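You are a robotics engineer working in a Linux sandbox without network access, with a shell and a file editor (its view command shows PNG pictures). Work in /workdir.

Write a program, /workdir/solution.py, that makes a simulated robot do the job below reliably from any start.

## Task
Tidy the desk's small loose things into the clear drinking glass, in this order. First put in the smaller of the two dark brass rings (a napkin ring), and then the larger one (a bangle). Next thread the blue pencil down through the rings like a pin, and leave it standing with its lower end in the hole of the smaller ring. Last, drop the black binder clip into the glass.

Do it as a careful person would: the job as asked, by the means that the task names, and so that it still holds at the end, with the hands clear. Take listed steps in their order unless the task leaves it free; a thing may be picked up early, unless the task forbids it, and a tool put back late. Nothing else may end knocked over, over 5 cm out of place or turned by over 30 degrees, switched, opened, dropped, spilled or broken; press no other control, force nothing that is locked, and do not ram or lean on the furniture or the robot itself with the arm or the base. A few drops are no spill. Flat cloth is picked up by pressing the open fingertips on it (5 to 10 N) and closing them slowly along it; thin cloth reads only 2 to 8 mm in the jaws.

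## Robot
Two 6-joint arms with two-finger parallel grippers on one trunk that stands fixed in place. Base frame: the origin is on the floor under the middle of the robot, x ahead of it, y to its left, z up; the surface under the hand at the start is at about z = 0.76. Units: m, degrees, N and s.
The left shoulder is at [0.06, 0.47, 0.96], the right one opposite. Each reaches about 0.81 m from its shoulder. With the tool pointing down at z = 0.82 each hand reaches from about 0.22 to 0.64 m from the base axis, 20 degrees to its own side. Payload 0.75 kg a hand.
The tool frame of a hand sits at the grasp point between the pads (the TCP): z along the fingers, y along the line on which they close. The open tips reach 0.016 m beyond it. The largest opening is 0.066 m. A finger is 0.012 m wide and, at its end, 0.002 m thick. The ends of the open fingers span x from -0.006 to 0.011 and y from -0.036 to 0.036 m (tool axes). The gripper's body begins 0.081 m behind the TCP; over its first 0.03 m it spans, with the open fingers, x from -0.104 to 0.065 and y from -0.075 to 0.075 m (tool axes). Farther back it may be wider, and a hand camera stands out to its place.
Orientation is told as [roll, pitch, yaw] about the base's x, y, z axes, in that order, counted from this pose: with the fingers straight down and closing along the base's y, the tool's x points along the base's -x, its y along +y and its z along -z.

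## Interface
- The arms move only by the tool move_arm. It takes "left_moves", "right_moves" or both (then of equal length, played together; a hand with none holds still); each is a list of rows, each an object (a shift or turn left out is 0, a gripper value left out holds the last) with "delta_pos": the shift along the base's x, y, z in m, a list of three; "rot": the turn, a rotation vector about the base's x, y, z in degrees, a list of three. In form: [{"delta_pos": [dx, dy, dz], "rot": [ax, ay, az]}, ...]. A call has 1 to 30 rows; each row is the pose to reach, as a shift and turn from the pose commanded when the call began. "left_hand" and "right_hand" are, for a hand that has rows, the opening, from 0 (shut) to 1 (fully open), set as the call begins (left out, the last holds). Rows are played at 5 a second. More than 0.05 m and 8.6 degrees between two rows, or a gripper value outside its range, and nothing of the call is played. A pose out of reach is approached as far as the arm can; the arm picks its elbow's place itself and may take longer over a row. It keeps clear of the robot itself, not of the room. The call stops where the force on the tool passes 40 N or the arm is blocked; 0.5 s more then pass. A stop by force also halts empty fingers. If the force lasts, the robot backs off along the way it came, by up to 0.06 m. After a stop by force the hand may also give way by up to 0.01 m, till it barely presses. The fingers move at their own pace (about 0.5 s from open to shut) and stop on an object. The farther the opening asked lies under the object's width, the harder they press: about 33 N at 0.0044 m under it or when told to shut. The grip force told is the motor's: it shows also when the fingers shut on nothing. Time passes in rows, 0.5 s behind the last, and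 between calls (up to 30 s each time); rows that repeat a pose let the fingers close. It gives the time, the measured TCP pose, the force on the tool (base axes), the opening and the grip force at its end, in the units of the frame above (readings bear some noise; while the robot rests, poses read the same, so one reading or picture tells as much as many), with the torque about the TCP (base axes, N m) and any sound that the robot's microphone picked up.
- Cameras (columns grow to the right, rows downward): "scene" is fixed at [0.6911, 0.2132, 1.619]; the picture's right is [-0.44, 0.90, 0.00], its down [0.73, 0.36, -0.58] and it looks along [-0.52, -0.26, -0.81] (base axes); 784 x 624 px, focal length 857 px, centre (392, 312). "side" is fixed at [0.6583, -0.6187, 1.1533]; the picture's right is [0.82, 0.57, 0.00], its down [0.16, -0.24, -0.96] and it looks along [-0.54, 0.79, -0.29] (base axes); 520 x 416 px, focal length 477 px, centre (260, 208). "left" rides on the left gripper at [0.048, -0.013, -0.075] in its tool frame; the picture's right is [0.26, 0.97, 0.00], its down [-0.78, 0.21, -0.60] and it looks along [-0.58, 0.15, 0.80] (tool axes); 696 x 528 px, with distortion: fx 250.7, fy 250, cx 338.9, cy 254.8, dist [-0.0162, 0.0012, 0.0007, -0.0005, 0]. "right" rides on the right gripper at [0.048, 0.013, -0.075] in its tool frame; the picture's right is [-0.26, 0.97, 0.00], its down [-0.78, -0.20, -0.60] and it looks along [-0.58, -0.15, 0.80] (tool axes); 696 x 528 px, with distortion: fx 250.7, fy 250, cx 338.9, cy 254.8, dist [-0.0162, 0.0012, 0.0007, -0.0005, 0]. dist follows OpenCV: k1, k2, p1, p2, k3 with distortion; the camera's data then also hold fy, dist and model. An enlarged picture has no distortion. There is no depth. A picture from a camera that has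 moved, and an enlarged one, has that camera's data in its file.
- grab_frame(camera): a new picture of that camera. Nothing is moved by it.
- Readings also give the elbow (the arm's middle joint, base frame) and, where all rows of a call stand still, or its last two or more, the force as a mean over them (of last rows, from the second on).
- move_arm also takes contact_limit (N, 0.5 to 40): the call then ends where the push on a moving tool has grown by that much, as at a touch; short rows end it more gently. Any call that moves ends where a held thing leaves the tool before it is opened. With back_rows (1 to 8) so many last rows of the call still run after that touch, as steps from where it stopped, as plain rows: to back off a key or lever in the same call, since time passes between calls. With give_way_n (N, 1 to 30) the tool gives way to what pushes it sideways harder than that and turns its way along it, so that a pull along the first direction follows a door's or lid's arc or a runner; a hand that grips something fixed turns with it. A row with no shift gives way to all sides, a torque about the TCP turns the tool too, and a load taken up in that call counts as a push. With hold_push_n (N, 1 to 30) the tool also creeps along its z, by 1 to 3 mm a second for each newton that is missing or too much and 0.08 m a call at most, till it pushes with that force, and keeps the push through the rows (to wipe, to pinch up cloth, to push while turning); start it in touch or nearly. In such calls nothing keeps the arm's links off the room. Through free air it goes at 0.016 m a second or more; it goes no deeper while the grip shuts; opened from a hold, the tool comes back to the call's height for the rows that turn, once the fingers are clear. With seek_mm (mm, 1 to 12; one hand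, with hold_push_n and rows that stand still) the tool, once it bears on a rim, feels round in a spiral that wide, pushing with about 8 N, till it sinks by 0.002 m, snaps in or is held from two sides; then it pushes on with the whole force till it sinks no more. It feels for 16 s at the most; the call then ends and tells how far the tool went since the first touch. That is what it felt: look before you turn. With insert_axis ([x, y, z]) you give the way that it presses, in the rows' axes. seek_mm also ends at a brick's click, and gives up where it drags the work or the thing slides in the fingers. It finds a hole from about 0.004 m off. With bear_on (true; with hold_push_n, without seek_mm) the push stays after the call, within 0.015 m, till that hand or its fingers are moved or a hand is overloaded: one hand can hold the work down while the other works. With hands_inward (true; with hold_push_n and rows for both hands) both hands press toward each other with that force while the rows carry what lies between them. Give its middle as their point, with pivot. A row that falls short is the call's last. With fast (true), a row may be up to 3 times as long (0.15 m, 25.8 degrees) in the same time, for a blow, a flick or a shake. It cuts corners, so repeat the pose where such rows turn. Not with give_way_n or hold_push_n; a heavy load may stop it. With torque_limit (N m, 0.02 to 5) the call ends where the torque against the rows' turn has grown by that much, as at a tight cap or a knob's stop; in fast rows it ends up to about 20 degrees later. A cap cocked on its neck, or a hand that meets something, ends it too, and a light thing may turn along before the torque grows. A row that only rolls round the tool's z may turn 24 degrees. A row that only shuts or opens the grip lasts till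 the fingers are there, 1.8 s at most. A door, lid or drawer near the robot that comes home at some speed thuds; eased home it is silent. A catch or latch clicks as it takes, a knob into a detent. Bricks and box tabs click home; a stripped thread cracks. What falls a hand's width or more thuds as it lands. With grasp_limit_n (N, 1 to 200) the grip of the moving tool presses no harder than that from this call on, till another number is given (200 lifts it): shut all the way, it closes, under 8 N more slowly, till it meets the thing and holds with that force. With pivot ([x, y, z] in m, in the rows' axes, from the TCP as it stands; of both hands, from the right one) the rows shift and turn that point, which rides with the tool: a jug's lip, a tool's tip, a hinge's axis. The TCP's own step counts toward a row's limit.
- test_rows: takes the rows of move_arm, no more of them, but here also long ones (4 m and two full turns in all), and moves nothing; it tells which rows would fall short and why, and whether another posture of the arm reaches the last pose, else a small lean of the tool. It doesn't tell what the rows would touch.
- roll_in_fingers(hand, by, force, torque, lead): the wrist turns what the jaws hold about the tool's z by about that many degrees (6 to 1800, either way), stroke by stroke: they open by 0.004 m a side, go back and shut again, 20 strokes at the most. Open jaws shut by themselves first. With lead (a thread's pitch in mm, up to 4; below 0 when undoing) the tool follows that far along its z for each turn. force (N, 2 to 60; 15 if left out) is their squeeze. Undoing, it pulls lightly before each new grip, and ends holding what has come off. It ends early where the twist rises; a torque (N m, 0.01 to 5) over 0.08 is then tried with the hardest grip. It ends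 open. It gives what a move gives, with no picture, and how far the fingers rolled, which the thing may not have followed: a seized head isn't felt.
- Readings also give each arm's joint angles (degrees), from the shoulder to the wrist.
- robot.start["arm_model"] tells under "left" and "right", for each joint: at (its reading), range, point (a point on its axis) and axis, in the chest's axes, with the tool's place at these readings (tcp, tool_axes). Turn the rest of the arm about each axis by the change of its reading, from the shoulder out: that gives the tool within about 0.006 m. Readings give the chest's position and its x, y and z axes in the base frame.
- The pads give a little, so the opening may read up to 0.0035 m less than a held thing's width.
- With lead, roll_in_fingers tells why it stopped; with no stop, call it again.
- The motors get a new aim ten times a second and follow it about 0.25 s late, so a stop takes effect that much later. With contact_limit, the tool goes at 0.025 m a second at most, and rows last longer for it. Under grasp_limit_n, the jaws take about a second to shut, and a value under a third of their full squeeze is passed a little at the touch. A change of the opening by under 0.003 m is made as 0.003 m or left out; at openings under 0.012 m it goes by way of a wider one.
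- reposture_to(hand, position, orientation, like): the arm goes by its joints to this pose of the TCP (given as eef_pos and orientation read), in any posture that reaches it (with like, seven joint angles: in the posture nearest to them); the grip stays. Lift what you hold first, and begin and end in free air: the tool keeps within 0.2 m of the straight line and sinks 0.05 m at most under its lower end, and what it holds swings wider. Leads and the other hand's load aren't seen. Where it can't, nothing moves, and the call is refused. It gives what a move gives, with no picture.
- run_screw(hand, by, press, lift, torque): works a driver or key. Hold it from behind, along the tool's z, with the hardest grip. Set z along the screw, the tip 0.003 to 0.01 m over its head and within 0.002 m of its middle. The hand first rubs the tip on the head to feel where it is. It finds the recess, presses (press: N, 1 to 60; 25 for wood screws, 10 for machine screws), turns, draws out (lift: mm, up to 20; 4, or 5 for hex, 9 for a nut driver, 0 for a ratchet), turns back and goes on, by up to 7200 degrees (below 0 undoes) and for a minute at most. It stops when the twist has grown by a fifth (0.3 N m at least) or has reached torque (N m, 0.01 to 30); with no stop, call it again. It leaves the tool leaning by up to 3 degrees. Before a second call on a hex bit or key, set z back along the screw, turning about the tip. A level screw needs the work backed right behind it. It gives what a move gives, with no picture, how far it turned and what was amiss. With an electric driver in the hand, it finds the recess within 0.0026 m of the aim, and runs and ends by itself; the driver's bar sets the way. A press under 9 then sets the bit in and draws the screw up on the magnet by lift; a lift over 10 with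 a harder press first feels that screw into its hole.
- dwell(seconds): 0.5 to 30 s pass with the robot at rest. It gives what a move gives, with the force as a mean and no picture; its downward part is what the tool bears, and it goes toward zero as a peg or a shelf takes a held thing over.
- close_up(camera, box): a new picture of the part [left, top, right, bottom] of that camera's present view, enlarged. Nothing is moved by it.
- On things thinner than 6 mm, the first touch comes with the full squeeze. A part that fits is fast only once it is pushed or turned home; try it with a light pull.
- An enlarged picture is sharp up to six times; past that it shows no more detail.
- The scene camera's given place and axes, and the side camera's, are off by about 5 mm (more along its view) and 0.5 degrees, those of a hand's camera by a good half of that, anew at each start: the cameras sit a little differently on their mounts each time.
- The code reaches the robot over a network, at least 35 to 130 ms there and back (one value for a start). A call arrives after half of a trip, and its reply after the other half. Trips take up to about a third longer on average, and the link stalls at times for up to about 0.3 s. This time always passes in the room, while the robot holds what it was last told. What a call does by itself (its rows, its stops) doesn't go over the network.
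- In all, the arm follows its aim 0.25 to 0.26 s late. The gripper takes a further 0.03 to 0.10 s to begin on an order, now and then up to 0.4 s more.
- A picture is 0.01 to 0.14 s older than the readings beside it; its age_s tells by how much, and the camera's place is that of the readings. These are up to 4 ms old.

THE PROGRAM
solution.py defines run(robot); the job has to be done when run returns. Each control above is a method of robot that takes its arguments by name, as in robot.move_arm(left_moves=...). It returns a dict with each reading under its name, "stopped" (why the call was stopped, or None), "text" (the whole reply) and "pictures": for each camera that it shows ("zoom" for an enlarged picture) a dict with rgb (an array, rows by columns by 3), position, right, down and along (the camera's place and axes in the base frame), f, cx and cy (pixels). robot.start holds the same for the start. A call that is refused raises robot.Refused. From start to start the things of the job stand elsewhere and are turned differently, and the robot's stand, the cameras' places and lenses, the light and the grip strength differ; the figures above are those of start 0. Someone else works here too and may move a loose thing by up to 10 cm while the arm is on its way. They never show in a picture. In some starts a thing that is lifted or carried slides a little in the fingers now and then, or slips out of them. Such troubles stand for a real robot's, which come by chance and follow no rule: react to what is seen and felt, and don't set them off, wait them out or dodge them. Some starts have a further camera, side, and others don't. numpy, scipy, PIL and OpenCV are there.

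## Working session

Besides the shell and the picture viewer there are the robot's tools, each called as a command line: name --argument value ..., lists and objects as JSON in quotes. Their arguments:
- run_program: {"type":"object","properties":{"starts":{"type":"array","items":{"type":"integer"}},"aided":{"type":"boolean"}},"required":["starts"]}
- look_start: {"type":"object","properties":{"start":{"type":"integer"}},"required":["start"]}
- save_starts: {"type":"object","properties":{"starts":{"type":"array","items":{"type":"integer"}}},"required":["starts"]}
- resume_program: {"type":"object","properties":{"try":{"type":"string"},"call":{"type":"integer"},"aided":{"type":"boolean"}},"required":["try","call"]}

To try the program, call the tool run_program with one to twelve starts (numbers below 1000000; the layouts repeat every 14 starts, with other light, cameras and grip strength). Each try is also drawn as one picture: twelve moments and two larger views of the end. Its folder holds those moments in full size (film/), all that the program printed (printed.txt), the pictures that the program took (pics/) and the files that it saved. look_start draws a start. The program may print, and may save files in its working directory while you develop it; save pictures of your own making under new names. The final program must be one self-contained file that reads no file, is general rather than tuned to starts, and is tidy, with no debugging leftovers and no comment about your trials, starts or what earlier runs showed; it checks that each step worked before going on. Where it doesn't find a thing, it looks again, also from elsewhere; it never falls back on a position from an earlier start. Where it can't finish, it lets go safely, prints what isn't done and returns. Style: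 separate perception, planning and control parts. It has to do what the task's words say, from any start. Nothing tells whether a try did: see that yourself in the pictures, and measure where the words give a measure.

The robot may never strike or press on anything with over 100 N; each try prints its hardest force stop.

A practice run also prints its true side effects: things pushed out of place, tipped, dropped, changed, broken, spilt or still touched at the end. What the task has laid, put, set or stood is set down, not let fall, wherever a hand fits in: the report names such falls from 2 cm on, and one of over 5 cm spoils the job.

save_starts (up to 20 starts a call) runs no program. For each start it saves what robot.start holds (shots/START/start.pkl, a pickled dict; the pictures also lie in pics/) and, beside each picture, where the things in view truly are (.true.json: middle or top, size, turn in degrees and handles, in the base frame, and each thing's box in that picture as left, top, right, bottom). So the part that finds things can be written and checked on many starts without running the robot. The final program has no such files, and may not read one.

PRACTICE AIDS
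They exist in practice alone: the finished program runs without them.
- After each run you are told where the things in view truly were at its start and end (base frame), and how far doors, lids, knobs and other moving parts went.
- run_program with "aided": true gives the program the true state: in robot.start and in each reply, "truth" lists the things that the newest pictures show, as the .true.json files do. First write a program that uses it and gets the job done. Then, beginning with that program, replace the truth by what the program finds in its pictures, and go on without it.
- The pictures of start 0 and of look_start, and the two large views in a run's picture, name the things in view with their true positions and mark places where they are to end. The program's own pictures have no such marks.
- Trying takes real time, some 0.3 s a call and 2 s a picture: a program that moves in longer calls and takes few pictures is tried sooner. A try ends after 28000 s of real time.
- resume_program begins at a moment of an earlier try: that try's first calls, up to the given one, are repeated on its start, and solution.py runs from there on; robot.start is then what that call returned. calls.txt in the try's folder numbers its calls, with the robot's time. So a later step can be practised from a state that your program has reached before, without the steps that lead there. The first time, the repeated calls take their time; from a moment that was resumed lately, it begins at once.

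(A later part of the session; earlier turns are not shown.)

```bash
cd /workdir; ls; wc -l src/*.py dev/*.py; cat src/00_base.py src/10_camera.py
```

```text
bak
dev
mont.py
pics
runs
shots
solution.py
src
start0
tab.py
v
   243 src/00_base.py
   163 src/10_camera.py
   316 src/20_things.py
   246 src/25_room.py
    60 src/27_watch.py
   378 src/30_plan.py
   121 src/40_control.py
   273 src/50_job.py
    56 dev/collect.py
    32 dev/ctl0.py
    11 dev/data.py
    38 dev/env.py
    24 dev/feat.py
    32 dev/kin0.py
    22 dev/lay.py
    41 dev/lib0.py
    21 dev/lp.py
     5 dev/mkrooms.py
     9 dev/plot.py
    19 dev/rec.py
    13 dev/t1.py
     8 dev/t10.py
    22 dev/t2.py
    21 dev/t3.py
    16 dev/t4.py
    23 dev/t5.py
     9 dev/t6.py
    10 dev/t7.py
    14 dev/t8.py
    16 dev/t9.py
    90 dev/tail.py
    25 dev/tips.py
    24 dev/tips2.py
    47 dev/tp.py
    14 dev/x1.py
  2462 total
"""Put two brass rings, a pencil and a binder clip into a drinking glass.

The parts of this file: geometry, perception, planning, control, and the job itself.
Lengths are in metres and angles in degrees, in the robot's base frame.
"""
import copy
from dataclasses import dataclass, field, replace
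from functools import partial

import cv2
import numpy as np
from scipy import ndimage
from scipy.optimize import least_squares
from scipy.spatial import cKDTree
from scipy.spatial.transform import Rotation

# ======================================================================================
# Geometry
# ======================================================================================

UP = np.array([0.0, 0.0, 1.0])
LEVEL = np.array([1.0, 1.0, 0.0])
TOOL_DOWN = np.diag([-1.0, 1.0, -1.0])
DESK_Z = 0.76

FULL_GAP = 0.066
TIP = np.array([0.0025, 0.0, 0.016])

RING, BANGLE, PENCIL, CLIP, GLASS = "napkin ring", "bangle", "pencil", "binder clip", "glass"
RADIUS = {RING: 0.0196, BANGLE: 0.0294, GLASS: 0.0387}
TUBE = 0.006
RIM_Z = DESK_Z + 0.092
FLOOR_Z = DESK_Z + 0.012
PENCIL_LENGTH = 0.172
PENCIL_BLUE = (0.016, 0.150)
REST_Z = {RING: DESK_Z + TUBE, BANGLE: DESK_Z + TUBE, PENCIL: DESK_Z + 0.004, CLIP: DESK_Z + 0.006,
          GLASS: RIM_Z - 0.001}


def unit(v):
    v = np.asarray(v, float)
    return v / np.maximum(np.linalg.norm(v, axis=-1, keepdims=True), 1e-12)


def norm(v):
    return float(np.linalg.norm(v))


def turn(rotvec):
    """The rotation matrix of a rotation vector."""
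    return Rotation.from_rotvec(np.asarray(rotvec, float), degrees=True).as_matrix()


def turn_between(first, second):
    """The rotation vector that takes one orientation to another."""
    return Rotation.from_matrix(second @ first.T).as_rotvec(degrees=True)


def heading(azimuth):
    """The level unit vector of an azimuth."""
    a = np.radians(azimuth)
    return np.stack([np.cos(a), np.sin(a), np.zeros_like(a)], axis=-1)


def azimuth_of(v):
    return float(np.degrees(np.arctan2(v[1], v[0])))


def angle_between(a, b):
    return float(np.degrees(np.arccos(np.clip(unit(a) @ unit(b), -1, 1))))


def at_height(point, z):
    return point * LEVEL + np.multiply.outer(z, UP)


def aimed(axes, way, wanted):
    """Tool axes, turned as little as need be for a direction in them to lie along a direction in the room."""
    now = axes @ way
    angle = np.degrees(np.arccos(np.clip(now @ wanted, -1, 1)))
    return turn(unit(np.cross(now, wanted)) * angle[..., None]) @ axes


def axis_turn(axis, angle):
    """Rotation matrices about a base axis (0, 1 or 2), for one angle or an array of them."""
    a = np.radians(np.asarray(angle, float))
    i, j = (axis + 1) % 3, (axis + 2) % 3
    m = np.zeros(a.shape + (3, 3))
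    m[..., axis, axis] = 1
    m[..., i, i] = m[..., j, j] = np.cos(a)
    m[..., j, i] = np.sin(a)
    m[..., i, j] = -np.sin(a)
    return m


def tool_axes(yaw, pitch):
    """The tool's axes with its camera facing an azimuth, and its fingers raised that way from straight down."""
    return axis_turn(2, yaw) @ axis_turn(1, -np.asarray(pitch, float)) @ TOOL_DOWN


def finger_edge(back, gap, x_side, y_side, outer=True):
    """Points on one long edge of a finger, so far back from its tip, in tool axes."""
    wide = 0.005 + 0.26 * np.minimum(back, 0.07)
    thick = 0.0035 + (0.33 if x_side else 0.44) * np.minimum(back, 0.055) if outer else 0.06 * back
    return np.stack([TIP[0] + x_side * wide, y_side * (gap / 2 + thick), TIP[2] - back], axis=-1)


def circle(radius, count):
    return radius * heading(np.arange(count) * 360.0 / count)


def tipped(tilts):
    """The rotation matrices of level rotation vectors, which are given as rows of (x, y)."""
    return turn(np.column_stack([tilts, np.zeros(len(tilts))]))


@dataclass
class Thing:
    """Where a thing is.

    The point is the centre of a ring, of the glass's rim or of the clip's body, or the pencil's tip.
    The way is a ring's axis, the way the pencil points, or the way the clip's handles point.
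    """
    kind: str
    point: np.ndarray
    way: np.ndarray = field(default_factory=UP.copy)
    score: float = 0.0

    def placed(self, pos, axes):
        """A thing given in tool axes, in the room."""
        return replace(self, point=pos + axes @ self.point, way=axes @ self.way)

    def held(self, pos, axes):
        """A thing given in the room, in tool axes."""
        return replace(self, point=(self.point - pos) @ axes, way=self.way @ axes)

    def frame(self):
        """Axes whose third is the thing's way."""
        first = unit(np.cross([0.3, 0.95, 0.1], self.way))
        return np.column_stack([first, np.cross(self.way, first), self.way])

    def spine(self):
        """The centres of a chain of balls that fills the thing, and the balls' radius."""
        if self.kind == PENCIL:
            return self.point - np.linspace(0, PENCIL_LENGTH, 18)[:, None] * self.way, 0.005
        if self.kind == CLIP:
            return self.point + np.linspace(0, 0.032, 4)[:, None] * self.way, 0.015
        return self.point + circle(RADIUS[self.kind], 16) @ self.frame().T, TUBE

    def middle(self):
        return self.point - (self.kind == PENCIL) * PENCIL_LENGTH / 2 * self.way

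    def apart(self, other):
        """How far the parts of a thing on the desk lie from where they do in another sighting, at most."""
        return float(np.linalg.norm((self.spine()[0] - other.spine()[0])[:, :2], axis=1).max())

    def distance(self, points):
        """How far some points are from the thing's surface."""
        centres, radius = self.spine()
        along = (points - self.point) @ self.way
        out = np.linalg.norm(points - self.point - along[..., None] * self.way, axis=-1)
        if self.kind in RADIUS:
            return np.hypot(out - RADIUS[self.kind], along) - radius
        ends = (centres - self.point) @ self.way
        return np.hypot(out, along - np.clip(along, ends.min(), ends.max())) - radius


class Kinematics:
    """One arm: waist, shoulder, elbow, forearm roll, wrist pitch and wrist roll.

    The hand truly lies a little off its readings: turned by the skew, and shifted by the offset.
    """

    JOINTS = [0, 1, 3, 4, 5, 6]
    FLANGE = np.array([[0.0, 0.0, 1.0], [0.0, 1.0, 0.0], [-1.0, 0.0, 0.0]])

    def __init__(self, model, chest):
        points = np.array(model["point"])
        shoulder, elbow, wrist = points[1], points[3], points[5]
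        self.shoulder = shoulder + np.round(chest, 3)
        self.upper = norm(elbow - shoulder)
        self.fore = norm(wrist - elbow)
        self.hand = norm(np.array(model["tcp"]) - wrist)
        self.crank = angle_between(elbow - shoulder, UP) - model["at"][1]
        spin = np.sign(model["axis"][0][2])
        self.signs = np.array([spin, 1, 1, spin, 1, spin])
        self.limits = np.sort(np.array(model["range"])[self.JOINTS] * self.signs[:, None])
        self.skew, self.offset = np.eye(3), np.zeros(3)

    def from_reading(self, angles):
        return np.array(angles)[self.JOINTS] * self.signs

    def chain(self, q):
        """Elbow, wrist, TCP and tool axes for joint angles, as the robot reckons them."""
        q = np.asarray(q, float)
        waist = axis_turn(2, q[..., 0])
        elbow = self.shoulder + self.upper * (waist @ axis_turn(1, q[..., 1] + self.crank))[..., 2]
        fore = waist @ axis_turn(1, q[..., 1] + q[..., 2] - 90)
        wrist = elbow + self.fore * fore[..., 0]
        axes = fore @ axis_turn(0, q[..., 3]) @ axis_turn(1, q[..., 4]) @ axis_turn(0, q[..., 5]) @ self.FLANGE
        return elbow, wrist, wrist + self.hand * axes[..., 2], axes

    def corrected(self, pos, axes):
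        return pos + self.offset, self.skew @ axes

    def pose(self, q):
        return self.corrected(*self.chain(q)[2:])

    def to_wrist(self, pos, axes):
        return pos - self.offset - self.hand * axes[..., 2] @ self.skew - self.shoulder

    def stretch(self, pos, axes):
        """The wrist's distance from the shoulder, as a share of the most that it can be."""
        return np.linalg.norm(self.to_wrist(pos, axes), axis=-1) / (self.upper + self.fore)

    def within_reach(self, pos, axes):
        """The place nearest to a given one, at its height, that the arm reaches with ease."""
        w = self.to_wrist(pos, axes)
        most = np.sqrt(np.maximum((0.985 * (self.upper + self.fore)) ** 2 - w[..., 2] ** 2, 0.04))
        return pos - unit(w * LEVEL) * np.maximum(np.hypot(w[..., 0], w[..., 1]) - most, 0)[..., None]

    def joints(self, pos, axes):
        """Joint angles for a pose, with the elbow up and the wrist bent down; the arm is straight if out of reach."""
        w = self.to_wrist(pos, axes)
        d = np.clip(np.linalg.norm(w, axis=-1), 0.05, 0.9995 * (self.upper + self.fore))
        lift = np.degrees(np.arccos((self.upper ** 2 + d ** 2 - self.fore ** 2) / (2 * self.upper * d)))
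        inner = np.degrees(np.arccos((self.upper ** 2 + self.fore ** 2 - d ** 2) / (2 * self.upper * self.fore)))
        waist = np.degrees(np.arctan2(w[..., 1], w[..., 0]))
        shoulder = np.degrees(np.arctan2(np.hypot(w[..., 0], w[..., 1]), w[..., 2])) - lift - self.crank
        elbow = 180 - inner + self.crank
        fore = axis_turn(2, waist) @ axis_turn(1, shoulder + elbow - 90)
        m = np.swapaxes(fore, -1, -2) @ self.skew.T @ axes @ self.FLANGE.T
        wrist = np.degrees([np.arctan2(m[..., 1, 0], -m[..., 2, 0]), np.arccos(np.clip(m[..., 0, 0], -1, 1)),
                            np.arctan2(m[..., 0, 1], m[..., 0, 2])])
        return np.stack([waist, shoulder, elbow, *wrist], axis=-1)

    def jacobian(self, q):
        """Shift of the TCP and turn of the tool per degree of each joint."""
        pos, axes = self.pose(q)
        moved, turned = self.pose(q + 0.01 * np.eye(6))
        spins = Rotation.from_matrix(turned @ axes.T).as_rotvec(degrees=True)
        return (moved - pos).T / 0.01, spins.T / 0.01



# ======================================================================================
# Perception: pictures
# ======================================================================================


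def lookup(image, xy, outside=0.0):
    """The image's values at any array of (column, row) places."""
    flat = np.asarray(xy, np.float32).reshape(-1, 2)
    rows = np.resize(flat, (len(flat) // 4096 + 1, 4096, 2))
    values = cv2.remap(image, rows, None, cv2.INTER_LINEAR, borderValue=(outside,) * 4)
    return values.reshape(-1, *image.shape[2:])[:len(flat)].reshape(xy.shape[:-1] + image.shape[2:])


def blur(image, sigma):
    return cv2.GaussianBlur(image, (0, 0), sigma)


def grid(*axes):
    """All combinations of the values of some axes, one to a row."""
    return np.stack(np.meshgrid(*axes, indexing="ij"), axis=-1).reshape(-1, len(axes))


def climb(score, start, steps, reaches=(3, 2, 2)):
    """Maximise a score of rows of parameters, on grids that get finer; gives the best row and its score."""
    best, steps = np.asarray(start, float), np.asarray(steps, float)
    for reach in reaches:
        rows = best + steps * grid(*[np.arange(-n, n + 1) for n in np.broadcast_to(reach, best.shape)])
        scores = score(rows)
        best, steps = rows[np.argmax(scores)], steps / 2.5
    return best, float(scores.max())


def white_balance(rgb):
    """Gains that make the picture's least red parts, which are the robot and paper, grey."""
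    pixels = rgb[::4, ::4].reshape(-1, 3).astype(float)
    logs = np.log(pixels[(pixels.min(axis=1) > 20) & (pixels.max(axis=1) < 250)])
    order = np.argsort(logs[:, 0] - logs[:, 2])
    grey = np.median((logs - logs.mean(axis=1, keepdims=True))[order[len(order) // 20:len(order) // 3]], axis=0)
    return np.exp(-grey).astype(np.float32)


class View:
    """A picture, the camera that took it, and which of its pixels show the room."""

    def __init__(self, picture, gains):
        self.rgb = picture["rgb"] * gains
        self.position = np.array(picture["position"], float)
        self.axes = np.column_stack([picture["right"], picture["down"], picture["along"]])
        self.focal = np.array([picture["f"], picture.get("fy", picture["f"])])
        self.middle = np.array([picture["cx"], picture["cy"]])
        self.lens = picture.get("dist", np.zeros(4))[:4]
        self.clear = np.ones(self.rgb.shape[:2], np.float32)

    def moved(self, shift=0.0, spin=np.eye(3), pivot=0.0):
        """The same picture, held to be taken from a corrected place."""
        other = copy.copy(self)
        other.position = pivot + spin @ (self.position - pivot) + shift
        other.axes = spin @ self.axes
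        return other

    def project(self, points):
        local = (points - self.position) @ self.axes
        depth = np.maximum(local[..., 2], 0.3 * np.linalg.norm(local, axis=-1))
        x, y = local[..., 0] / depth, local[..., 1] / depth
        k1, k2, p1, p2 = self.lens
        r2 = x * x + y * y
        swell = 1 + k1 * r2 + k2 * r2 * r2
        return self.middle + self.focal * np.stack([x * swell + 2 * p1 * x * y + p2 * (r2 + 2 * x * x),
                                                    y * swell + 2 * p2 * x * y + p1 * (r2 + 2 * y * y)], axis=-1)

    def shows(self, points):
        return lookup(self.clear, self.project(points)) > 0.99

    def hide(self, points):
        """Mark what lies behind the convex hull of some points as not seen."""
        cv2.fillConvexPoly(self.clear, cv2.convexHull(self.project(points).astype(np.int32)), 0)

    def grain(self, point):
        """The size of a pixel at a point."""
        return norm(point - self.position) / self.focal[0]


class Patch:
    """A view laid out on a plane at a fixed scale, with the colour measures that tell the things from wood."""

    def __init__(self, view, centre, half, step, axes=np.eye(3)):
        self.view, self.centre, self.step, self.axes = view, np.asarray(centre, float), step, axes
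        self.middle = np.round(np.broadcast_to(half, 2) / step).astype(int)
        cells = np.stack(np.meshgrid(*[np.arange(2 * n + 1) for n in self.middle]), axis=-1)
        pixels = view.project(self.point(cells))
        self.seen = (lookup(view.clear, pixels) > 0.99).astype(np.float32)
        red, green, blue = np.moveaxis(np.log(lookup(view.rgb, pixels) + 4), -1, 0)
        self.light = (red + green + blue) / 3
        self.redness = red - blue
        self.brass = (green - blue) - 0.55 * (red - green)

    def point(self, cells):
        """The points of the plane at (column, row) places."""
        return self.centre + (self.step * (np.asarray(cells) - self.middle)) @ self.axes[:, :2].T

    def cell(self, points):
        """The (column, row) places at which the camera sees any points."""
        eye = (self.view.position - self.centre) @ self.axes
        rays = (points - self.view.position) @ self.axes
        return (eye[:2] - rays[..., :2] * eye[2] / rays[..., 2:]) / self.step + self.middle

    def at(self, image, points):
        return lookup(image, self.cell(points))

    def blur(self, image, sigma):
        return blur(image * self.seen, sigma / self.step) / (blur(self.seen, sigma / self.step) + 1e-4)

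    def peaks(self, image, apart, count):
        """The points at which an image is highest, best first."""
        size = int(apart / self.step) | 1
        rows, columns = np.nonzero((image >= cv2.dilate(image, np.ones((size, size)))) & (image > 0.02))
        best = np.argsort(-image[rows, columns])[:count]
        return self.point(np.column_stack([columns[best], rows[best]]))


def hide_fingers(view, pos, axes, gap):
    """Mark the parts of a hand's picture that its own gripper fills."""
    for side in (-1, 1):
        for back in ([-0.0015, 0.03], [0.03, 0.047], [0.047, 0.085]):
            edges = [finger_edge(np.array(back), gap + wider, x, side, outer) + [0.001 * x, 0, 0]
                     for x in (-1, 0, 1) for outer, wider in ((True, 0.002), (False, -0.003))]
            view.hide(pos + np.vstack(edges) @ axes.T)
    view.hide(pos + grid([-0.06], np.linspace(-0.15, 0.15, 7), [-0.047, -0.09]) @ axes.T)


def finger_outline(gap):
    """Points on the fingertips' outline as a hand's camera sees it, and points just beyond each of them."""
    points, beyond = [], []
    for side in (-1, 1):
        near = finger_edge(np.array([0.0, 0.025]), gap, 1, side)
        far = finger_edge(np.array([0.0, 0.03]), gap, -1, side, outer=False)
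        for first, last in (near, far, (finger_edge(0.0, gap, 1, side, outer=False), far[0])):
            run = np.linspace(first, last, 12)[1:-1]
            points.append(run)
            beyond.append(run + 0.01 * (last - first))
    return np.vstack(points), np.vstack(beyond)


def fit_mount(shots):
    """Where a hand's camera sits beside its given place, in tool axes, from the fingertips in its pictures."""
    edges = 0
    for shot in shots:
        logs = np.log(blur(shot.view.rgb, 1.0) + 4)
        dx, dy = cv2.Sobel(logs, -1, 1, 0), cv2.Sobel(logs, -1, 0, 1)
        tensor = np.stack([(dx * dx).sum(-1), 2 * (dx * dy).sum(-1), (dy * dy).sum(-1)], axis=-1)
        edges = edges + tensor / (tensor[..., :1] + tensor[..., 2:] + 0.02) ** 0.8
    view, axes = shots[-1].view, shots[-1].axes
    points, beyond = (shots[-1].pos + p @ axes.T for p in finger_outline(shots[-1].gap))
    along = unit(view.project(beyond) - view.project(points))
    across = np.stack([along[:, 1] ** 2, -along[:, 0] * along[:, 1], along[:, 0] ** 2], axis=-1)

    def score(shifts):
        pixels = view.project(points - (shifts @ axes.T)[:, None])
        return (lookup(edges, pixels) * across).sum(-1).mean(-1)

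    return climb(score, np.zeros(3), [0.001, 0.001, 0.001], (11, 2, 2))[0]
```

```bash
cd /workdir; cat src/20_things.py
```

```text
# ======================================================================================
# Perception: the things
# ======================================================================================


def soft(x, scale):
    """Squash values into -1 to 1, so that no one spot decides a match."""
    return x / np.sqrt(x * x + scale * scale)


def share(values, seen, least=0.5):
    """The mean of the values that were seen; it shrinks where less than a share of them was."""
    return (values * seen).sum(-1) / np.maximum(seen.sum(-1), least * seen.shape[-1])


def across(patch, points, tangents, offsets):
    """Places in a patch at some distances to the side of a curve in space, as the camera sees it."""
    sideways = unit(np.cross(tangents, points - patch.view.position))
    cells = patch.cell(points)
    per_metre = (patch.cell(points + 0.002 * sideways) - cells) / 0.002
    return cells + np.reshape(offsets, (-1,) + (1,) * cells.ndim) * per_metre


def hoop(centres, frames, radius, count):
    """Points and tangents of circles."""
    spokes = circle(1.0, count)
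    flipped = np.swapaxes(frames, -1, -2)
    return centres[:, None] + radius * spokes @ flipped, np.cross(UP, spokes) @ flipped


def line_strength(patch, images, cells):
    """How much the middle of three rows of places stands out as a thin line, light or dark, and greyer."""
    light, redness = (lookup(image, cells) for image in images)
    bright = np.minimum(light[1] - light[0], light[1] - light[2])
    dark = np.minimum(light[0] - light[1], light[2] - light[1])
    grey = np.minimum(redness[0], redness[2]) - redness[1]
    strength = np.maximum(np.maximum(bright, dark), 0) + np.maximum(grey, 0)
    return strength / (strength + 0.08), lookup(patch.seen, cells).min(axis=0) > 0.99


def sight_frame(view, point):
    """Axes whose third runs along the line of sight to a point."""
    ray = unit(point - view.position)
    first = unit(np.cross(view.axes[:, 1], ray))
    return np.column_stack([first, np.cross(ray, first), ray])


def ring_match(patch, brass, kind, least, centres, frames):
    """How well brass rings at these places and in these planes fit a patch, up to 1."""
    cells = across(patch, *hoop(centres, frames, RADIUS[kind], 36), [-0.0078, -0.0035, 0.0035, 0.0078])
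    values, seen = lookup(brass, cells), lookup(patch.seen, cells) > 0.99
    steps = soft(np.concatenate([values[1] - values[0], values[2] - values[3]], axis=-1), 0.15)
    return share(steps, np.concatenate([seen[0] & seen[1], seen[2] & seen[3]], axis=-1), least)


def rim_match(patch, images, least, centres, frames):
    """How well the glass's rim at these places and in these planes fits a patch, up to 1."""
    width = max(0.0028, 2.2 * patch.view.grain(patch.centre))
    cells = across(patch, *hoop(centres, frames, RADIUS[GLASS], 72), [-width, 0, width])
    return share(*line_strength(patch, images, cells), least)


def round_match(patch, kind, least):
    """The function that tells how well a ring or the rim, given by centres and frames, fits a patch."""
    if kind == GLASS:
        return partial(rim_match, patch, [patch.blur(image, 0.0006) for image in (patch.light, patch.redness)], least)
    return partial(ring_match, patch, patch.blur(patch.brass, 0.001), kind, least)


def fit_round(view, kind, guess, least):
    """Refine a level ring or the glass's rim; its size in the picture tells how far off it is."""
    patch = Patch(view, guess, RADIUS[kind] + 0.03, np.clip(0.8 * view.grain(guess), 0.0004, 0.001))
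    match = round_match(patch, kind, least)
    sight = sight_frame(view, guess)
    deep = 0.025 * norm(guess - view.position)

    def score(rows):
        return match(guess + rows @ sight.T, np.eye(3)) - 0.002 * (rows[:, 2] / deep) ** 2

    best, value = climb(score, np.zeros(3), [0.0012, 0.0012, deep], ((3, 3, 4), 2, 2))
    return Thing(kind, guess + sight @ best, UP, value)


def kernel_grid(patch, half):
    steps = np.arange(-int(half / patch.step), int(half / patch.step) + 1) * patch.step
    return np.meshgrid(steps, steps)


def ring_spots(patch, kind):
    """How much each place of a patch looks like the middle of a brass ring."""
    x, y = kernel_grid(patch, RADIUS[kind] + 0.016)
    off = np.hypot(x, y) - RADIUS[kind]
    brass = soft(patch.blur(patch.brass, 0.0012) - np.median(patch.brass[patch.seen > 0]) - 0.08, 0.1) / 2
    means = []
    for zone in (abs(off) < 0.004, (off < -0.008) & (off > -0.016), (off > 0.008) & (off < 0.014)):
        kernel = (zone / zone.sum()).astype(np.float32)
        cover = cv2.filter2D(patch.seen, -1, kernel, borderType=cv2.BORDER_CONSTANT)
        means.append(cv2.filter2D(brass * patch.seen, -1, kernel) / np.maximum(cover, 0.4))
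    return means[0] - np.maximum(means[1], means[2])


def rim_spots(patch):
    """How much the edges round each place of a patch run along a circle as wide as the glass's rim."""
    tensor = 0
    for image in (patch.light, patch.redness):
        image = patch.blur(image, 0.001)
        xx, xy, yy = (cv2.Sobel(image, -1, *order) * (0.001 / patch.step) ** 2 for order in ((2, 0), (1, 1), (0, 2)))
        tensor = tensor + np.stack([xx * xx - yy * yy, 2 * xy * (xx + yy), xx * xx + yy * yy + 2 * xy * xy], axis=-1)
    tensor = tensor * cv2.erode(patch.seen, np.ones((7, 7)))[..., None]
    x, y = kernel_grid(patch, RADIUS[GLASS] + 0.006)
    band = np.exp(-0.5 * ((np.hypot(x, y) - RADIUS[GLASS]) / 0.0016) ** 2)
    twice = 2 * np.arctan2(y, x)
    return sum(cv2.filter2D(tensor[..., i] / (tensor[..., 2] + 0.003), -1, band * wave(twice) / band.sum(),
                            borderType=cv2.BORDER_CONSTANT) for i, wave in enumerate((np.cos, np.sin)))


def blackness(patch):
    """How much each place of a patch is without colour and no lighter than the wood."""
    seen = patch.seen > 0
    wood = seen & (patch.redness >= np.percentile(patch.redness[seen], 60))
    redness, brass, light = (patch.blur(image, 0.001) for image in (patch.redness, patch.brass, patch.light))
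    colour = np.hypot(redness / max(0.5 * np.median(redness[wood]), 0.12), brass / 0.15)
    return patch.seen / (1 + colour ** 4) * (0.5 - 0.5 * soft(light - np.median(light[wood]) - 0.25, 0.08))


def clip_spots(patch):
    """How much each place of a patch looks like a small black thing."""
    black = blackness(patch)
    return (patch.blur(black, 0.006) - patch.blur(black, 0.02)) * patch.seen


CLIP_BODY = np.array([[x, y, z] for y in (-0.016, 0.016)
                      for x, z in ((-0.0105, -0.006), (0.011, -0.006), (-0.006, 0.0095), (0.011, -0.002))])
CLIP_WIRE = np.array([[0.017, -0.005], [0.036, -0.0057], [0.040, -0.003], [0.040, 0.003], [0.036, 0.0057], [0.017, 0.005]])


def clip_outline(ray):
    """Points and tangents round the clip's body as seen along a ray, and along its handles; all in its own axes."""
    flat = CLIP_BODY[:, :2] - CLIP_BODY[:, 2:] * ray[:2] / ray[2]
    hull = cv2.convexHull(flat.astype(np.float32))[:, 0]
    curves = []
    for corners, count, height in ((np.vstack([hull, hull[:1]]), 40, 0.0), (CLIP_WIRE, 24, -0.002)):
        run = np.r_[0, np.cumsum(np.linalg.norm(np.diff(corners, axis=0), axis=1))]
        marks = np.linspace(0, run[-1], count + 1)
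        path = np.column_stack([np.interp(marks, run, corners[:, 0]), np.interp(marks, run, corners[:, 1]),
                                np.full(count + 1, height)])
        curves += [(path[1:] + path[:-1]) / 2, unit(np.diff(path, axis=0))]
    return curves


def fit_clip(view, guess):
    """Fit the outline of the clip's body and the wire of its handles about a place on the desk."""
    patch = Patch(view, guess, 0.065, np.clip(0.8 * view.grain(guess), 0.0004, 0.001))
    fine = [patch.blur(image, 0.0005) for image in (patch.light, patch.redness)]
    light, redness = (patch.blur(image, 0.0009) for image in (patch.light, patch.redness))
    black = blackness(patch)
    width = max(0.002, 2 * view.grain(guess))

    def score(rows):
        scores = np.zeros(len(rows))
        for yaw in np.unique(rows[:, 2]):
            chosen, frame = rows[:, 2] == yaw, axis_turn(2, yaw)
            centres = (guess + rows[chosen] * [1, 1, 0])[:, None]
            body, body_way, wire, wire_way = (c @ frame.T for c in clip_outline((guess - view.position) @ frame))
            cells = across(patch, centres + body, body_way, [0.0018, -0.0018, 0.004, -0.005])
            bright, red, dark = (lookup(image, cells) for image in (light, redness, black))
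            seen = lookup(patch.seen, cells).min(axis=0) > 0.99
            edge = share(soft(red[1] - red[0] + 0.5 * np.clip(bright[1] - bright[0], -0.1, 0.15), 0.1), seen, 0.8)
            solid = share(dark[2] - dark[3], seen, 0.8)
            line = share(*line_strength(patch, fine, across(patch, centres + wire, wire_way, [-width, 0, width])), 0.7)
            scores[chosen] = np.cbrt(np.maximum(edge, 0) * np.maximum(solid, 0) * line)
        return scores

    rough = grid(np.arange(-4, 5) * 0.0017, np.arange(-4, 5) * 0.0017, np.arange(0, 360, 7.5))
    best, value = climb(score, rough[np.argmax(score(rough))], [0.0008, 0.0008, 3.0], (2, 2))
    return Thing(CLIP, guess + best * [1, 1, 0], heading(best[2]), value)


def blueness(patch):
    """How much bluer than grey, and than what lies round it, each place of a patch is."""
    redness = patch.blur(patch.redness, 0.001)
    size = int(0.016 / patch.step) | 1
    around = cv2.morphologyEx(redness, cv2.MORPH_CLOSE, np.ones((size, size)))
    return (np.minimum(around, 0) - redness) * patch.seen


def blue_line(patch, blue, slants):
    """The straight line through the most blue of a patch, at one of some slants to its columns: a point and a way."""
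    rows, columns = np.nonzero(blue > max(0.12, 0.35 * blue.max()))
    if len(rows) * patch.step ** 2 < 0.00008:
        return None
    cells = np.column_stack([columns, rows]).astype(float)
    normals = heading(slants)[:, :2]
    offsets = np.round(cells[::len(cells) // 1500 + 1] @ normals.T * patch.step / 0.002).astype(int)
    votes = np.stack([np.bincount(column - offsets.min(), minlength=np.ptp(offsets) + 1) for column in offsets.T])
    votes = ndimage.uniform_filter1d(votes.astype(float), 3, axis=1)
    angle, offset = np.unravel_index(np.argmax(votes), votes.shape)
    normal = normals[angle]
    middle = normal * (offset + offsets.min()) * 0.002 / patch.step
    for _ in range(3):
        near = cells[abs((cells - middle) @ normal) * patch.step < 0.006]
        middle = near.mean(axis=0)
        way, normal = np.linalg.svd(near - middle, full_matrices=False)[2]
    return patch.point(middle), patch.axes[:, :2] @ way


def pencil_match(patch, blue, tips, way):
    """How well pencils with these tips fit: a wooden point, the blue shaft, and nothing blue beyond."""
    first, last = PENCIL_BLUE
    total = 0
    zones = ((first - 0.009, first - 0.001, 0.5), (first + 0.001, first + 0.009, 1), (first + 0.01, last - 0.01, 2),
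             (last - 0.009, last - 0.001, 1), (last + 0.001, last + 0.012, 0.5))
    for index, (near, far, weight) in enumerate(zones):
        points = tips[:, None] - np.linspace(near, far, 40 if index == 2 else 8)[:, None] * way
        match = soft(patch.at(blue, points) - 0.1, 0.15) * (1 if 0 < index < 4 else -2)
        if index in (0, 4):
            wood = soft(patch.at(patch.brass + 0.5 * patch.redness, points) - 0.2, 0.15)
            match = match + wood * (1 if index == 0 else -1)
        total = total + weight * (match * (patch.at(patch.seen, points) > 0.99)).mean(axis=-1)
    return total / 6


def fit_pencil(patch, pointing=None):
    """The pencil that lies in the plane of a patch; if it is known to point roughly along its columns, that way."""
    blue = blueness(patch)
    line = blue_line(patch, blue, np.arange(180.0) if pointing is None else np.arange(-45.0, 46))
    if line is None:
        return []
    middle, way = line
    found = []
    for way in (way, -way) if pointing is None else [way if way @ pointing > 0 else -way]:
        tips = middle + np.arange(0, PENCIL_LENGTH, 0.0005)[:, None] * way
        scores = pencil_match(patch, blue, tips, way)
        found.append(Thing(PENCIL, tips[np.argmax(scores)], way, float(scores.max())))
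    return [max(found, key=lambda thing: thing.score)]


def find_things(view, kind, centre, half, least=0.75):
    """What in a view may be a thing of some kind, at rest on the desk within a box; best first."""
    centre = at_height(centre, REST_Z[kind])
    patch = Patch(view, centre, np.add(half, 0.1 if kind == PENCIL else 0.045), 0.001)
    if patch.seen.sum() < 1000:
        return []
    if kind == PENCIL:
        return fit_pencil(patch)
    spots = rim_spots(patch) if kind == GLASS else clip_spots(patch) if kind == CLIP else ring_spots(patch, kind)
    guesses = [p for p in patch.peaks(spots, 0.03, 40) if np.all(abs(p - centre)[:2] < half)][:6 if kind == CLIP else 3]
    found = [fit_clip(view, guess) if kind == CLIP else fit_round(view, kind, guess, least) for guess in guesses]
    return sorted(found, key=lambda thing: -thing.score)


def facing_patch(view, point, half):
    """A patch that stands square to the line of sight."""
    return Patch(view, point, half, np.clip(0.8 * view.grain(point), 0.0005, 0.001), sight_frame(view, point))


def fit_ring(views, guess, shifts, tilts, least=0.6):
    """Fit a ring that needn't lie level to some views, starting from the best of some shifts and tilts."""
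    matches = [round_match(facing_patch(view, guess.point, 0.075), guess.kind, least) for view in views]
    frame = guess.frame()

    def score(rows):
        return np.mean([match(guess.point + rows[:, :3], frame @ tipped(rows[:, 3:])) for match in matches], axis=0)

    rough = grid(*shifts, tilts, tilts)
    best, value = climb(score, rough[np.argmax(score(rough))], [0.002, 0.002, 0.002, 5, 5], (2, 2))
    way = (frame @ tipped(best[None, 3:]))[0, :, 2]
    return Thing(guess.kind, guess.point + best[:3], way * np.copysign(1, way[2]), value)


def align(view, glass, rings, reach):
    """Move a view so that it shows the glass and the rings in it where they are held to be; gives it and the match."""
    patch = facing_patch(view, glass.point - 0.03 * UP, 0.085 + reach)
    parts = [(thing, round_match(patch, thing.kind, 0.6)) for thing in (glass, *rings)]
    deep = 0.025 * min(norm(glass.point - view.position), 0.3)

    def score(rows):
        centres, spins = glass.point + rows[:, :3] @ patch.axes.T, tipped(rows[:, 3:])
        matches = [match(centres + spins @ (thing.point - glass.point), spins @ thing.frame()) for thing, match in parts]
        return np.mean(matches, axis=0) - 0.003 * (rows[:, 2] / deep) ** 2 - 0.002 * (rows[:, 3:] ** 2).sum(axis=1)

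    sideways = np.arange(-reach, reach, 0.002)
    rough = grid(sideways, sideways, deep * np.array([-3, 0, 3]), [0], [0])
    best, value = climb(score, rough[np.argmax(score(rough))], [0.0015, 0.0015, deep, 2, 2], (2, 2, 1))
    shift = patch.axes @ best[:3]
    return view.moved(-shift, tipped(best[None, 3:])[0].T, glass.point + shift), value


def fit_upright_pencil(views, guess, doubt):
    """Fit a pencil that points down to its lines in some views; the score counts the views that agree."""
    middle = guess.point - 0.08 * guess.way
    planes = []
    for view in views:
        facing = unit(np.cross(guess.way, middle - view.position))
        axes = np.column_stack([facing, guess.way, np.cross(facing, guess.way)])
        for seen in fit_pencil(Patch(view, middle, (0.03 + 4 * doubt, 0.13), 0.0008, axes), guess.way):
            planes.append((view, seen, unit(np.cross(seen.point - view.position, seen.way))))
    frame = guess.frame()

    def pencil(x):
        return replace(guess, point=guess.point + x[:3], way=unit(frame @ [x[3], x[4], 1]))

    def errors(x):
        trial = pencil(x)
        ends = trial.point - np.array([[0.03], [0.12]]) * trial.way
        rows = []
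        for view, seen, normal in planes:
            lengthwise = np.cross(normal, unit(seen.point - view.position)) @ (trial.point - view.position)
            rows.append(np.r_[(ends - view.position) @ normal / 0.001, lengthwise / 0.004 * (seen.score > 0.55)])
        return np.reshape(rows, (-1, 3))

    fit = least_squares(lambda x: np.r_[errors(x).ravel(), x / ([doubt] * 3 + [8 * doubt] * 2)], np.zeros(5),
                        x_scale=0.01, loss="soft_l1")
    return replace(pencil(fit.x), score=float((abs(errors(fit.x)[:, :2]) < 2.5).all(axis=1).sum()))
```

```bash
cd /workdir; cat src/25_room.py src/27_watch.py
```

```text
# ======================================================================================
# Perception: the cameras together, and the room
# ======================================================================================

WORK_CENTRE, WORK_HALF = np.array([0.44, 0.03, DESK_Z]), (0.25, 0.36)
SURE = {RING: 0.5, BANGLE: 0.5, GLASS: 0.42, PENCIL: 0.45, CLIP: 0.47}


@dataclass
class Shot:
    """A picture as the robot gives it; for a hand's camera, with that hand's readings."""
    camera: str
    view: View
    pos: np.ndarray
    axes: np.ndarray = None
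    gap: float = None


def agreed(sightings):
    """Of the sightings of one kind of thing, those about the place that most of them name."""
    def about(thing):
        return [(shot, other) for shot, other in sightings if norm((other.point - thing.point)[:2]) < 0.05]

    return max((about(thing) for _, thing in sightings), key=lambda group: sum(t.score ** 3 for _, t in group), default=[])


def register(sightings, hands):
    """The turn and shift of each camera, and the places of the things, that bring all sightings into agreement."""
    cameras = sorted({shot.camera for shot, _ in sightings})
    kinds = sorted({thing.kind for _, thing in sightings})
    doubts = np.array([[3.5] * 3 + [0.004] * 3 if camera in hands else [0.5] * 3 + [0.007] * 3 for camera in cameras])
    rough = np.array([np.mean([t.point[:2] for _, t in sightings if t.kind == kind], axis=0) for kind in kinds])

    def unpack(x):
        errors = x[:doubts.size].reshape(doubts.shape) * doubts
        places = rough + 0.01 * x[doubts.size:].reshape(rough.shape)
        return ({camera: (turn(error[:3]), error[3:]) for camera, error in zip(cameras, errors)},
                {kind: np.append(place, REST_Z[kind]) for kind, place in zip(kinds, places)})

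    def misfit(x):
        errors, places = unpack(x)
        rows = [x[:doubts.size]]
        for shot, thing in sightings:
            spin, shift = errors[shot.camera]
            miss = (places[thing.kind] - shift - shot.pos) @ spin + shot.pos - thing.point
            ray = thing.point - shot.view.position
            along = miss @ unit(ray)
            sideways = 0.002 if thing.kind in RADIUS else 0.004
            rows.append(np.r_[(miss - along * unit(ray)) / sideways,
                              along / (0.002 + 0.02 * norm(ray)) * (thing.kind in RADIUS)])
        return np.concatenate(rows)

    return unpack(least_squares(misfit, np.zeros(doubts.size + rough.size), loss="soft_l1").x)


class Eyes:
    """Takes pictures, and knows how far each camera lies off its given place."""

    def __init__(self, rig):
        self.rig = rig
        pictures = {camera: rig.reading["pictures"][camera] for camera in ("scene", *rig.arms)}
        self.gains = {camera: white_balance(picture["rgb"]) for camera, picture in pictures.items()}
        self.mounts = {side: np.zeros(3) for side in rig.arms}
        self.errors = {camera: (np.eye(3), np.zeros(3)) for camera in pictures}
        self.first = [self.wrap(camera, picture) for camera, picture in pictures.items()]

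    def wrap(self, camera, picture):
        view = View(picture, self.gains[camera])
        arm = self.rig.arms.get(camera)
        return Shot(camera, view, *arm.told_pose, arm.gap) if arm else Shot(camera, view, view.position)

    def shoot(self, camera):
        return self.wrap(camera, self.rig.robot.grab_frame(camera=camera)["pictures"][camera])

    def mounted(self, shot):
        """A shot with a hand's camera put where it truly sits on the hand."""
        if shot.camera not in self.mounts:
            return shot
        view = shot.view.moved(shot.axes @ self.mounts[shot.camera])
        hide_fingers(view, shot.pos, shot.axes, shot.gap)
        return replace(shot, view=view)

    def corrected(self, shot):
        spin, shift = self.errors[shot.camera]
        return self.mounted(shot).view.moved(shift, spin, shot.pos)

    def sight(self, camera):
        """What a camera takes in; for a hand's, in tool axes and with the fingers open."""
        shot = next(shot for shot in self.first if shot.camera == camera)
        if camera in self.mounts:
            return self.mounted(shot).view.moved(-shot.pos, shot.axes.T, shot.pos)
        return self.corrected(shot)

    def look(self, camera, points=None):
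        """A new view; if some points are given, it is enlarged so as just to show them."""
        if points is None:
            return self.corrected(self.shoot(camera))
        arm, sight = self.rig.arms.get(camera), self.sight(camera)
        pixels = sight.project((points - arm.pos) @ arm.axes if arm else points)
        size = np.array(sight.clear.shape[::-1])
        box = np.r_[np.clip(pixels.min(axis=0), 0, size - 80), np.clip(pixels.max(axis=0), 80, size)]
        reply = self.rig.robot.close_up(camera=camera, box=box.astype(int).tolist())
        return self.corrected(self.wrap(camera, reply["pictures"]["zoom"]))

    def calibrate(self, shots):
        """Find the cameras' errors from pictures that were taken with the fingers open."""
        for side in self.mounts:
            self.mounts[side] = fit_mount([shot for shot in shots if shot.camera == side])
        shots = [self.mounted(shot) for shot in shots]
        sightings = []
        for kind in SURE:
            sightings += agreed([(shot, thing) for shot in shots
                                 for thing in find_things(shot.view, kind, WORK_CENTRE, WORK_HALF)[:1]
                                 if thing.score > SURE[kind] + (0.1 if kind == PENCIL else 0.03)])
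        if not sightings:
            return {}
        errors, places = register(sightings, self.mounts)
        self.errors.update(errors)
        for side, arm in self.rig.arms.items():
            arm.kin.skew, arm.kin.offset = self.errors[side]
        best = {thing.kind: (shot, thing) for shot, thing in sorted(sightings, key=lambda pair: pair[1].score)}
        return {kind: replace(thing, point=places[kind], way=UP if kind in RADIUS else
                              heading(azimuth_of(self.errors[shot.camera][0] @ thing.way)))
                for kind, (shot, thing) in best.items()}


def on_plane(view, point, z):
    """Where the line of sight through a point meets a level plane."""
    ray = point - view.position
    return view.position + ray * (z - view.position[2]) / ray[2]


def spot(view, kind, centre=WORK_CENTRE, half=WORK_HALF, least=0.75, way=None):
    """The thing of some kind that a view shows at rest on the desk, or None.

    A weaker match will do for one that points the way it is known to.
    """
    for thing in find_things(view, kind, centre, half, least)[:1]:
        familiar = kind not in RADIUS and way is not None and angle_between(thing.way, way) < 15
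        if thing.score > SURE[kind] * (0.6 if familiar else 1):
            near = norm(thing.point - view.position) < 0.25
            return thing if near else replace(thing, point=on_plane(view, thing.point, REST_Z[kind]))
    return None


def from_corner(out, over):
    """The distance to a block, from how far out of its side and how far over its top a point is."""
    return np.where((out > 0) & (over > 0), np.hypot(out, over), np.maximum(out, over))


class Room:
    """The things, and the clutter that the hands have to keep clear of.

    The desk is trusted to reach no nearer to the robot than the nearest thing on it.
    """

    CELL = 0.008
    LOW, HIGH = np.array([0.19, -0.5, DESK_Z + 0.004]), np.array([0.8, 0.55, DESK_Z + 0.27])
    PAPER_TOP, CLUTTER_TOP, BACK = DESK_Z + 0.05, DESK_Z + 0.135, 0.65
    STAND_FRONT, STAND_TOP = 0.18, 0.832

    def __init__(self, views, things):
        self.things = things
        self.inside = set()
        depths = np.concatenate([thing.spine()[0][:, 0] for thing in things.values()])
        self.front, self.back = depths.min(), depths.max() + 0.12
        ticks = [np.arange(low, high, self.CELL) for low, high in zip(self.LOW, self.HIGH)]
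        cells = grid(*ticks).reshape(*map(len, ticks), 3)
        filled = (cells[..., 2] < self.CLUTTER_TOP) | (cells[..., 0] > self.BACK)
        pale, shown = 0, 0
        for view in views:
            wood, paper = self.surfaces(view)
            filled &= lookup(wood, view.project(cells)) < 0.5
            pale = pale + lookup(paper, view.project(cells[:, :, 2]))
            shown = shown + view.shows(cells[:, :, 2])
        paper = ndimage.binary_opening(pale > 0.4 * shown + 0.1, np.ones((8, 8)))
        filled &= ~(ndimage.binary_dilation(paper, iterations=5)[..., None] & (cells[..., 2] > self.PAPER_TOP))
        filled = np.logical_and.accumulate(filled, axis=2)
        filled &= ndimage.binary_opening(filled[..., 0], np.ones((2, 2)))[..., None]
        self.distance = self.CELL * (ndimage.distance_transform_edt(~filled) - ndimage.distance_transform_edt(filled))

    def surfaces(self, view):
        """Which pixels of a view show bare wood or one of the things, and which show paper."""
        red, green, blue = np.moveaxis(np.log(blur(view.rgb, 1.0) + 4), -1, 0)
        redness, light = red - blue, (red + green + blue) / 3
        sample = (view.clear > 0) & (redness > 0.15)
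        if sample.sum() < 500:
            return 0 * view.clear, 0 * view.clear
        wood = (red - green > max(0.3 * np.median((red - green)[sample]), 0.07)).astype(np.float32)
        paper = (light > np.median(light[sample]) + 0.5) * (1 - wood)
        for thing in self.things.values():
            centres, radius = thing.spine()
            if thing.kind == GLASS:
                centres = np.vstack([centres, centres - [0, 0, RIM_Z - DESK_Z]])
            balls = centres[:, None] + (radius + 0.006) * np.vstack([circle(1.0, 8), UP])
            cv2.fillConvexPoly(wood, cv2.convexHull(view.project(balls.reshape(-1, 3)).astype(np.int32)), 1)
        return cv2.erode(wood * view.clear, np.ones((3, 3))), paper * view.clear

    def from_clutter(self, points, skip=None):
        """The distance to where clutter may be and to the things on the desk; it is negative inside."""
        inside = np.clip(points, self.LOW, self.HIGH - self.CELL)
        index = np.round((inside - self.LOW) / self.CELL).astype(int)
        distance = self.distance[index[..., 0], index[..., 1], index[..., 2]] + np.linalg.norm(points - inside, axis=-1)
        loose = [thing for kind, thing in self.things.items() if kind not in self.inside | {GLASS, skip}]
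        return np.min([distance - self.CELL, self.back - points[..., 0]] + [t.distance(points) for t in loose], axis=0)

    def from_glass(self, points, hollow=False):
        """The distance to the glass with all that is in it; to its wall and each thing, if it is taken as hollow."""
        out = np.linalg.norm((points - self.things[GLASS].point)[..., :2], axis=-1) - 0.038
        over = points[..., 2] - RIM_Z
        if hollow:
            distance = np.hypot(out - 0.055 * np.minimum(over, 0), np.maximum(over, 0)) - 0.002
        else:
            distance = from_corner(out, over) - 0.002
        return np.min([distance] + [self.things[kind].distance(points) for kind in self.inside - {RING}], axis=0)

    def from_stand(self, points):
        return from_corner(points[..., 0] - self.STAND_FRONT, points[..., 2] - self.STAND_TOP)

    def relief(self):
        """The heights at which something that falls into the glass is stopped, for a narrow and a wide margin.

        It is a map of 1 mm cells, with the glass's axis in the middle.
        """
        steps = np.arange(-60, 61) * 0.001
        places = grid(steps, steps).reshape(len(steps), len(steps), 2)
        layers = []
        for margin in (0.0005, 0.003):
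            top = np.where(np.linalg.norm(places, axis=-1) > 0.035 - margin, RIM_Z + margin, FLOOR_Z + 2 * TUBE)
            for kind in self.inside - {RING}:
                centres, radius = self.things[kind].spine()
                centres = np.vstack([centres, centres[:1]]) if kind in RADIUS else centres
                for centre in np.linspace(centres[:-1], centres[1:], 5).reshape(-1, 3):
                    bulge = (radius + margin) ** 2 - ((places + (self.things[GLASS].point - centre)[:2]) ** 2).sum(-1)
                    top = np.where(bulge > 0, np.maximum(top, centre[2] + np.sqrt(np.abs(bulge))), top)
            layers.append(top)
        return np.stack(layers, axis=-1).astype(np.float32)

    def follow_glass(self, glass):
        """Take a new place of the glass, with all that is in it."""
        shift = glass.point - self.things[GLASS].point
        for kind in self.inside | {GLASS}:
            self.things[kind] = replace(self.things[kind], point=self.things[kind].point + shift)
        return norm(shift[:2])


class Watch:
    """Keeps the room's things up to date from new pictures."""

    def __init__(self, eyes, room):
        self.eyes, self.room = eyes, room

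    def glance(self, camera="scene"):
        """Follow whatever has moved on the desk, as far as a camera shows it; gives the kinds that were seen."""
        view, seen = self.eyes.look(camera), set()
        for kind in [kind for kind in SURE if kind not in self.room.inside]:
            known = self.room.things.get(kind)
            thing = known and spot(view, kind, known.middle(), (0.025, 0.025)) or spot(view, kind)
            if thing is None or kind != GLASS and self.room.from_glass(thing.middle()) < 0:
                continue
            seen.add(kind)
            if known and known.apart(thing) < 0.012:
                continue
            if kind == GLASS:
                self.room.follow_glass(thing)
            else:
                self.room.things[kind] = thing
        return seen

    def thing(self, side, kind):
        """The thing that a hand is over, from that hand's camera; or None."""
        known = self.room.things[kind]
        view = self.eyes.look(side)
        return (spot(view, kind, known.middle(), (0.03, 0.03), 0.5, known.way)
                or spot(view, kind, known.middle(), (0.13, 0.13)))

    def glass(self, side, load):
        """Take the glass's place from the camera of a hand with a load; gives how far it changed, or None."""
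        view = self.eyes.look(side)
        centres, radius = load.spine()
        for centre in centres:
            view.hide(centre + (radius + 0.003) * circle(1.0, 10) @ view.axes.T)
        known = self.room.things[GLASS].point
        glass = spot(view, GLASS, known, (0.025, 0.025), 0.4) or spot(view, GLASS, known, (0.13, 0.13))
        return glass and self.room.follow_glass(glass)

    def aligned(self, camera, top=0.03):
        """A list of one enlarged view of the glass that agrees with the room; it is empty if the glass isn't seen."""
        glass, reach = self.room.things[GLASS], 0.02 if camera == "scene" else 0.035
        rings = [self.room.things[kind] for kind in (RING, BANGLE) if kind in self.room.inside]
        box = glass.point + np.vstack([circle(0.04 + reach, 8) + height * UP for height in (-0.08, top)])
        view, match = align(self.eyes.look(camera, box), glass, rings, reach)
        return [view] if match > 0.33 else []

    def ring_in_glass(self, views, kind):
        """A ring that some views show in the glass or on its mouth, however it lies; or None."""
        glass = self.room.things[GLASS].point
        sideways = np.arange(-2, 3) * 0.004
        if kind == RING:
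            guess = Thing(kind, glass + (FLOOR_Z + TUBE - REST_Z[GLASS]) * UP)
            ring = fit_ring(views, guess, (sideways, sideways, [0, 0.008, 0.016]), np.arange(-60, 61, 20))
        else:
            ring = fit_ring(views, Thing(kind, glass), ([0], [0], np.arange(-0.03, 0.011, 0.004)), np.arange(-80, 81, 10))
        return ring if ring.score > 0.35 else None
```

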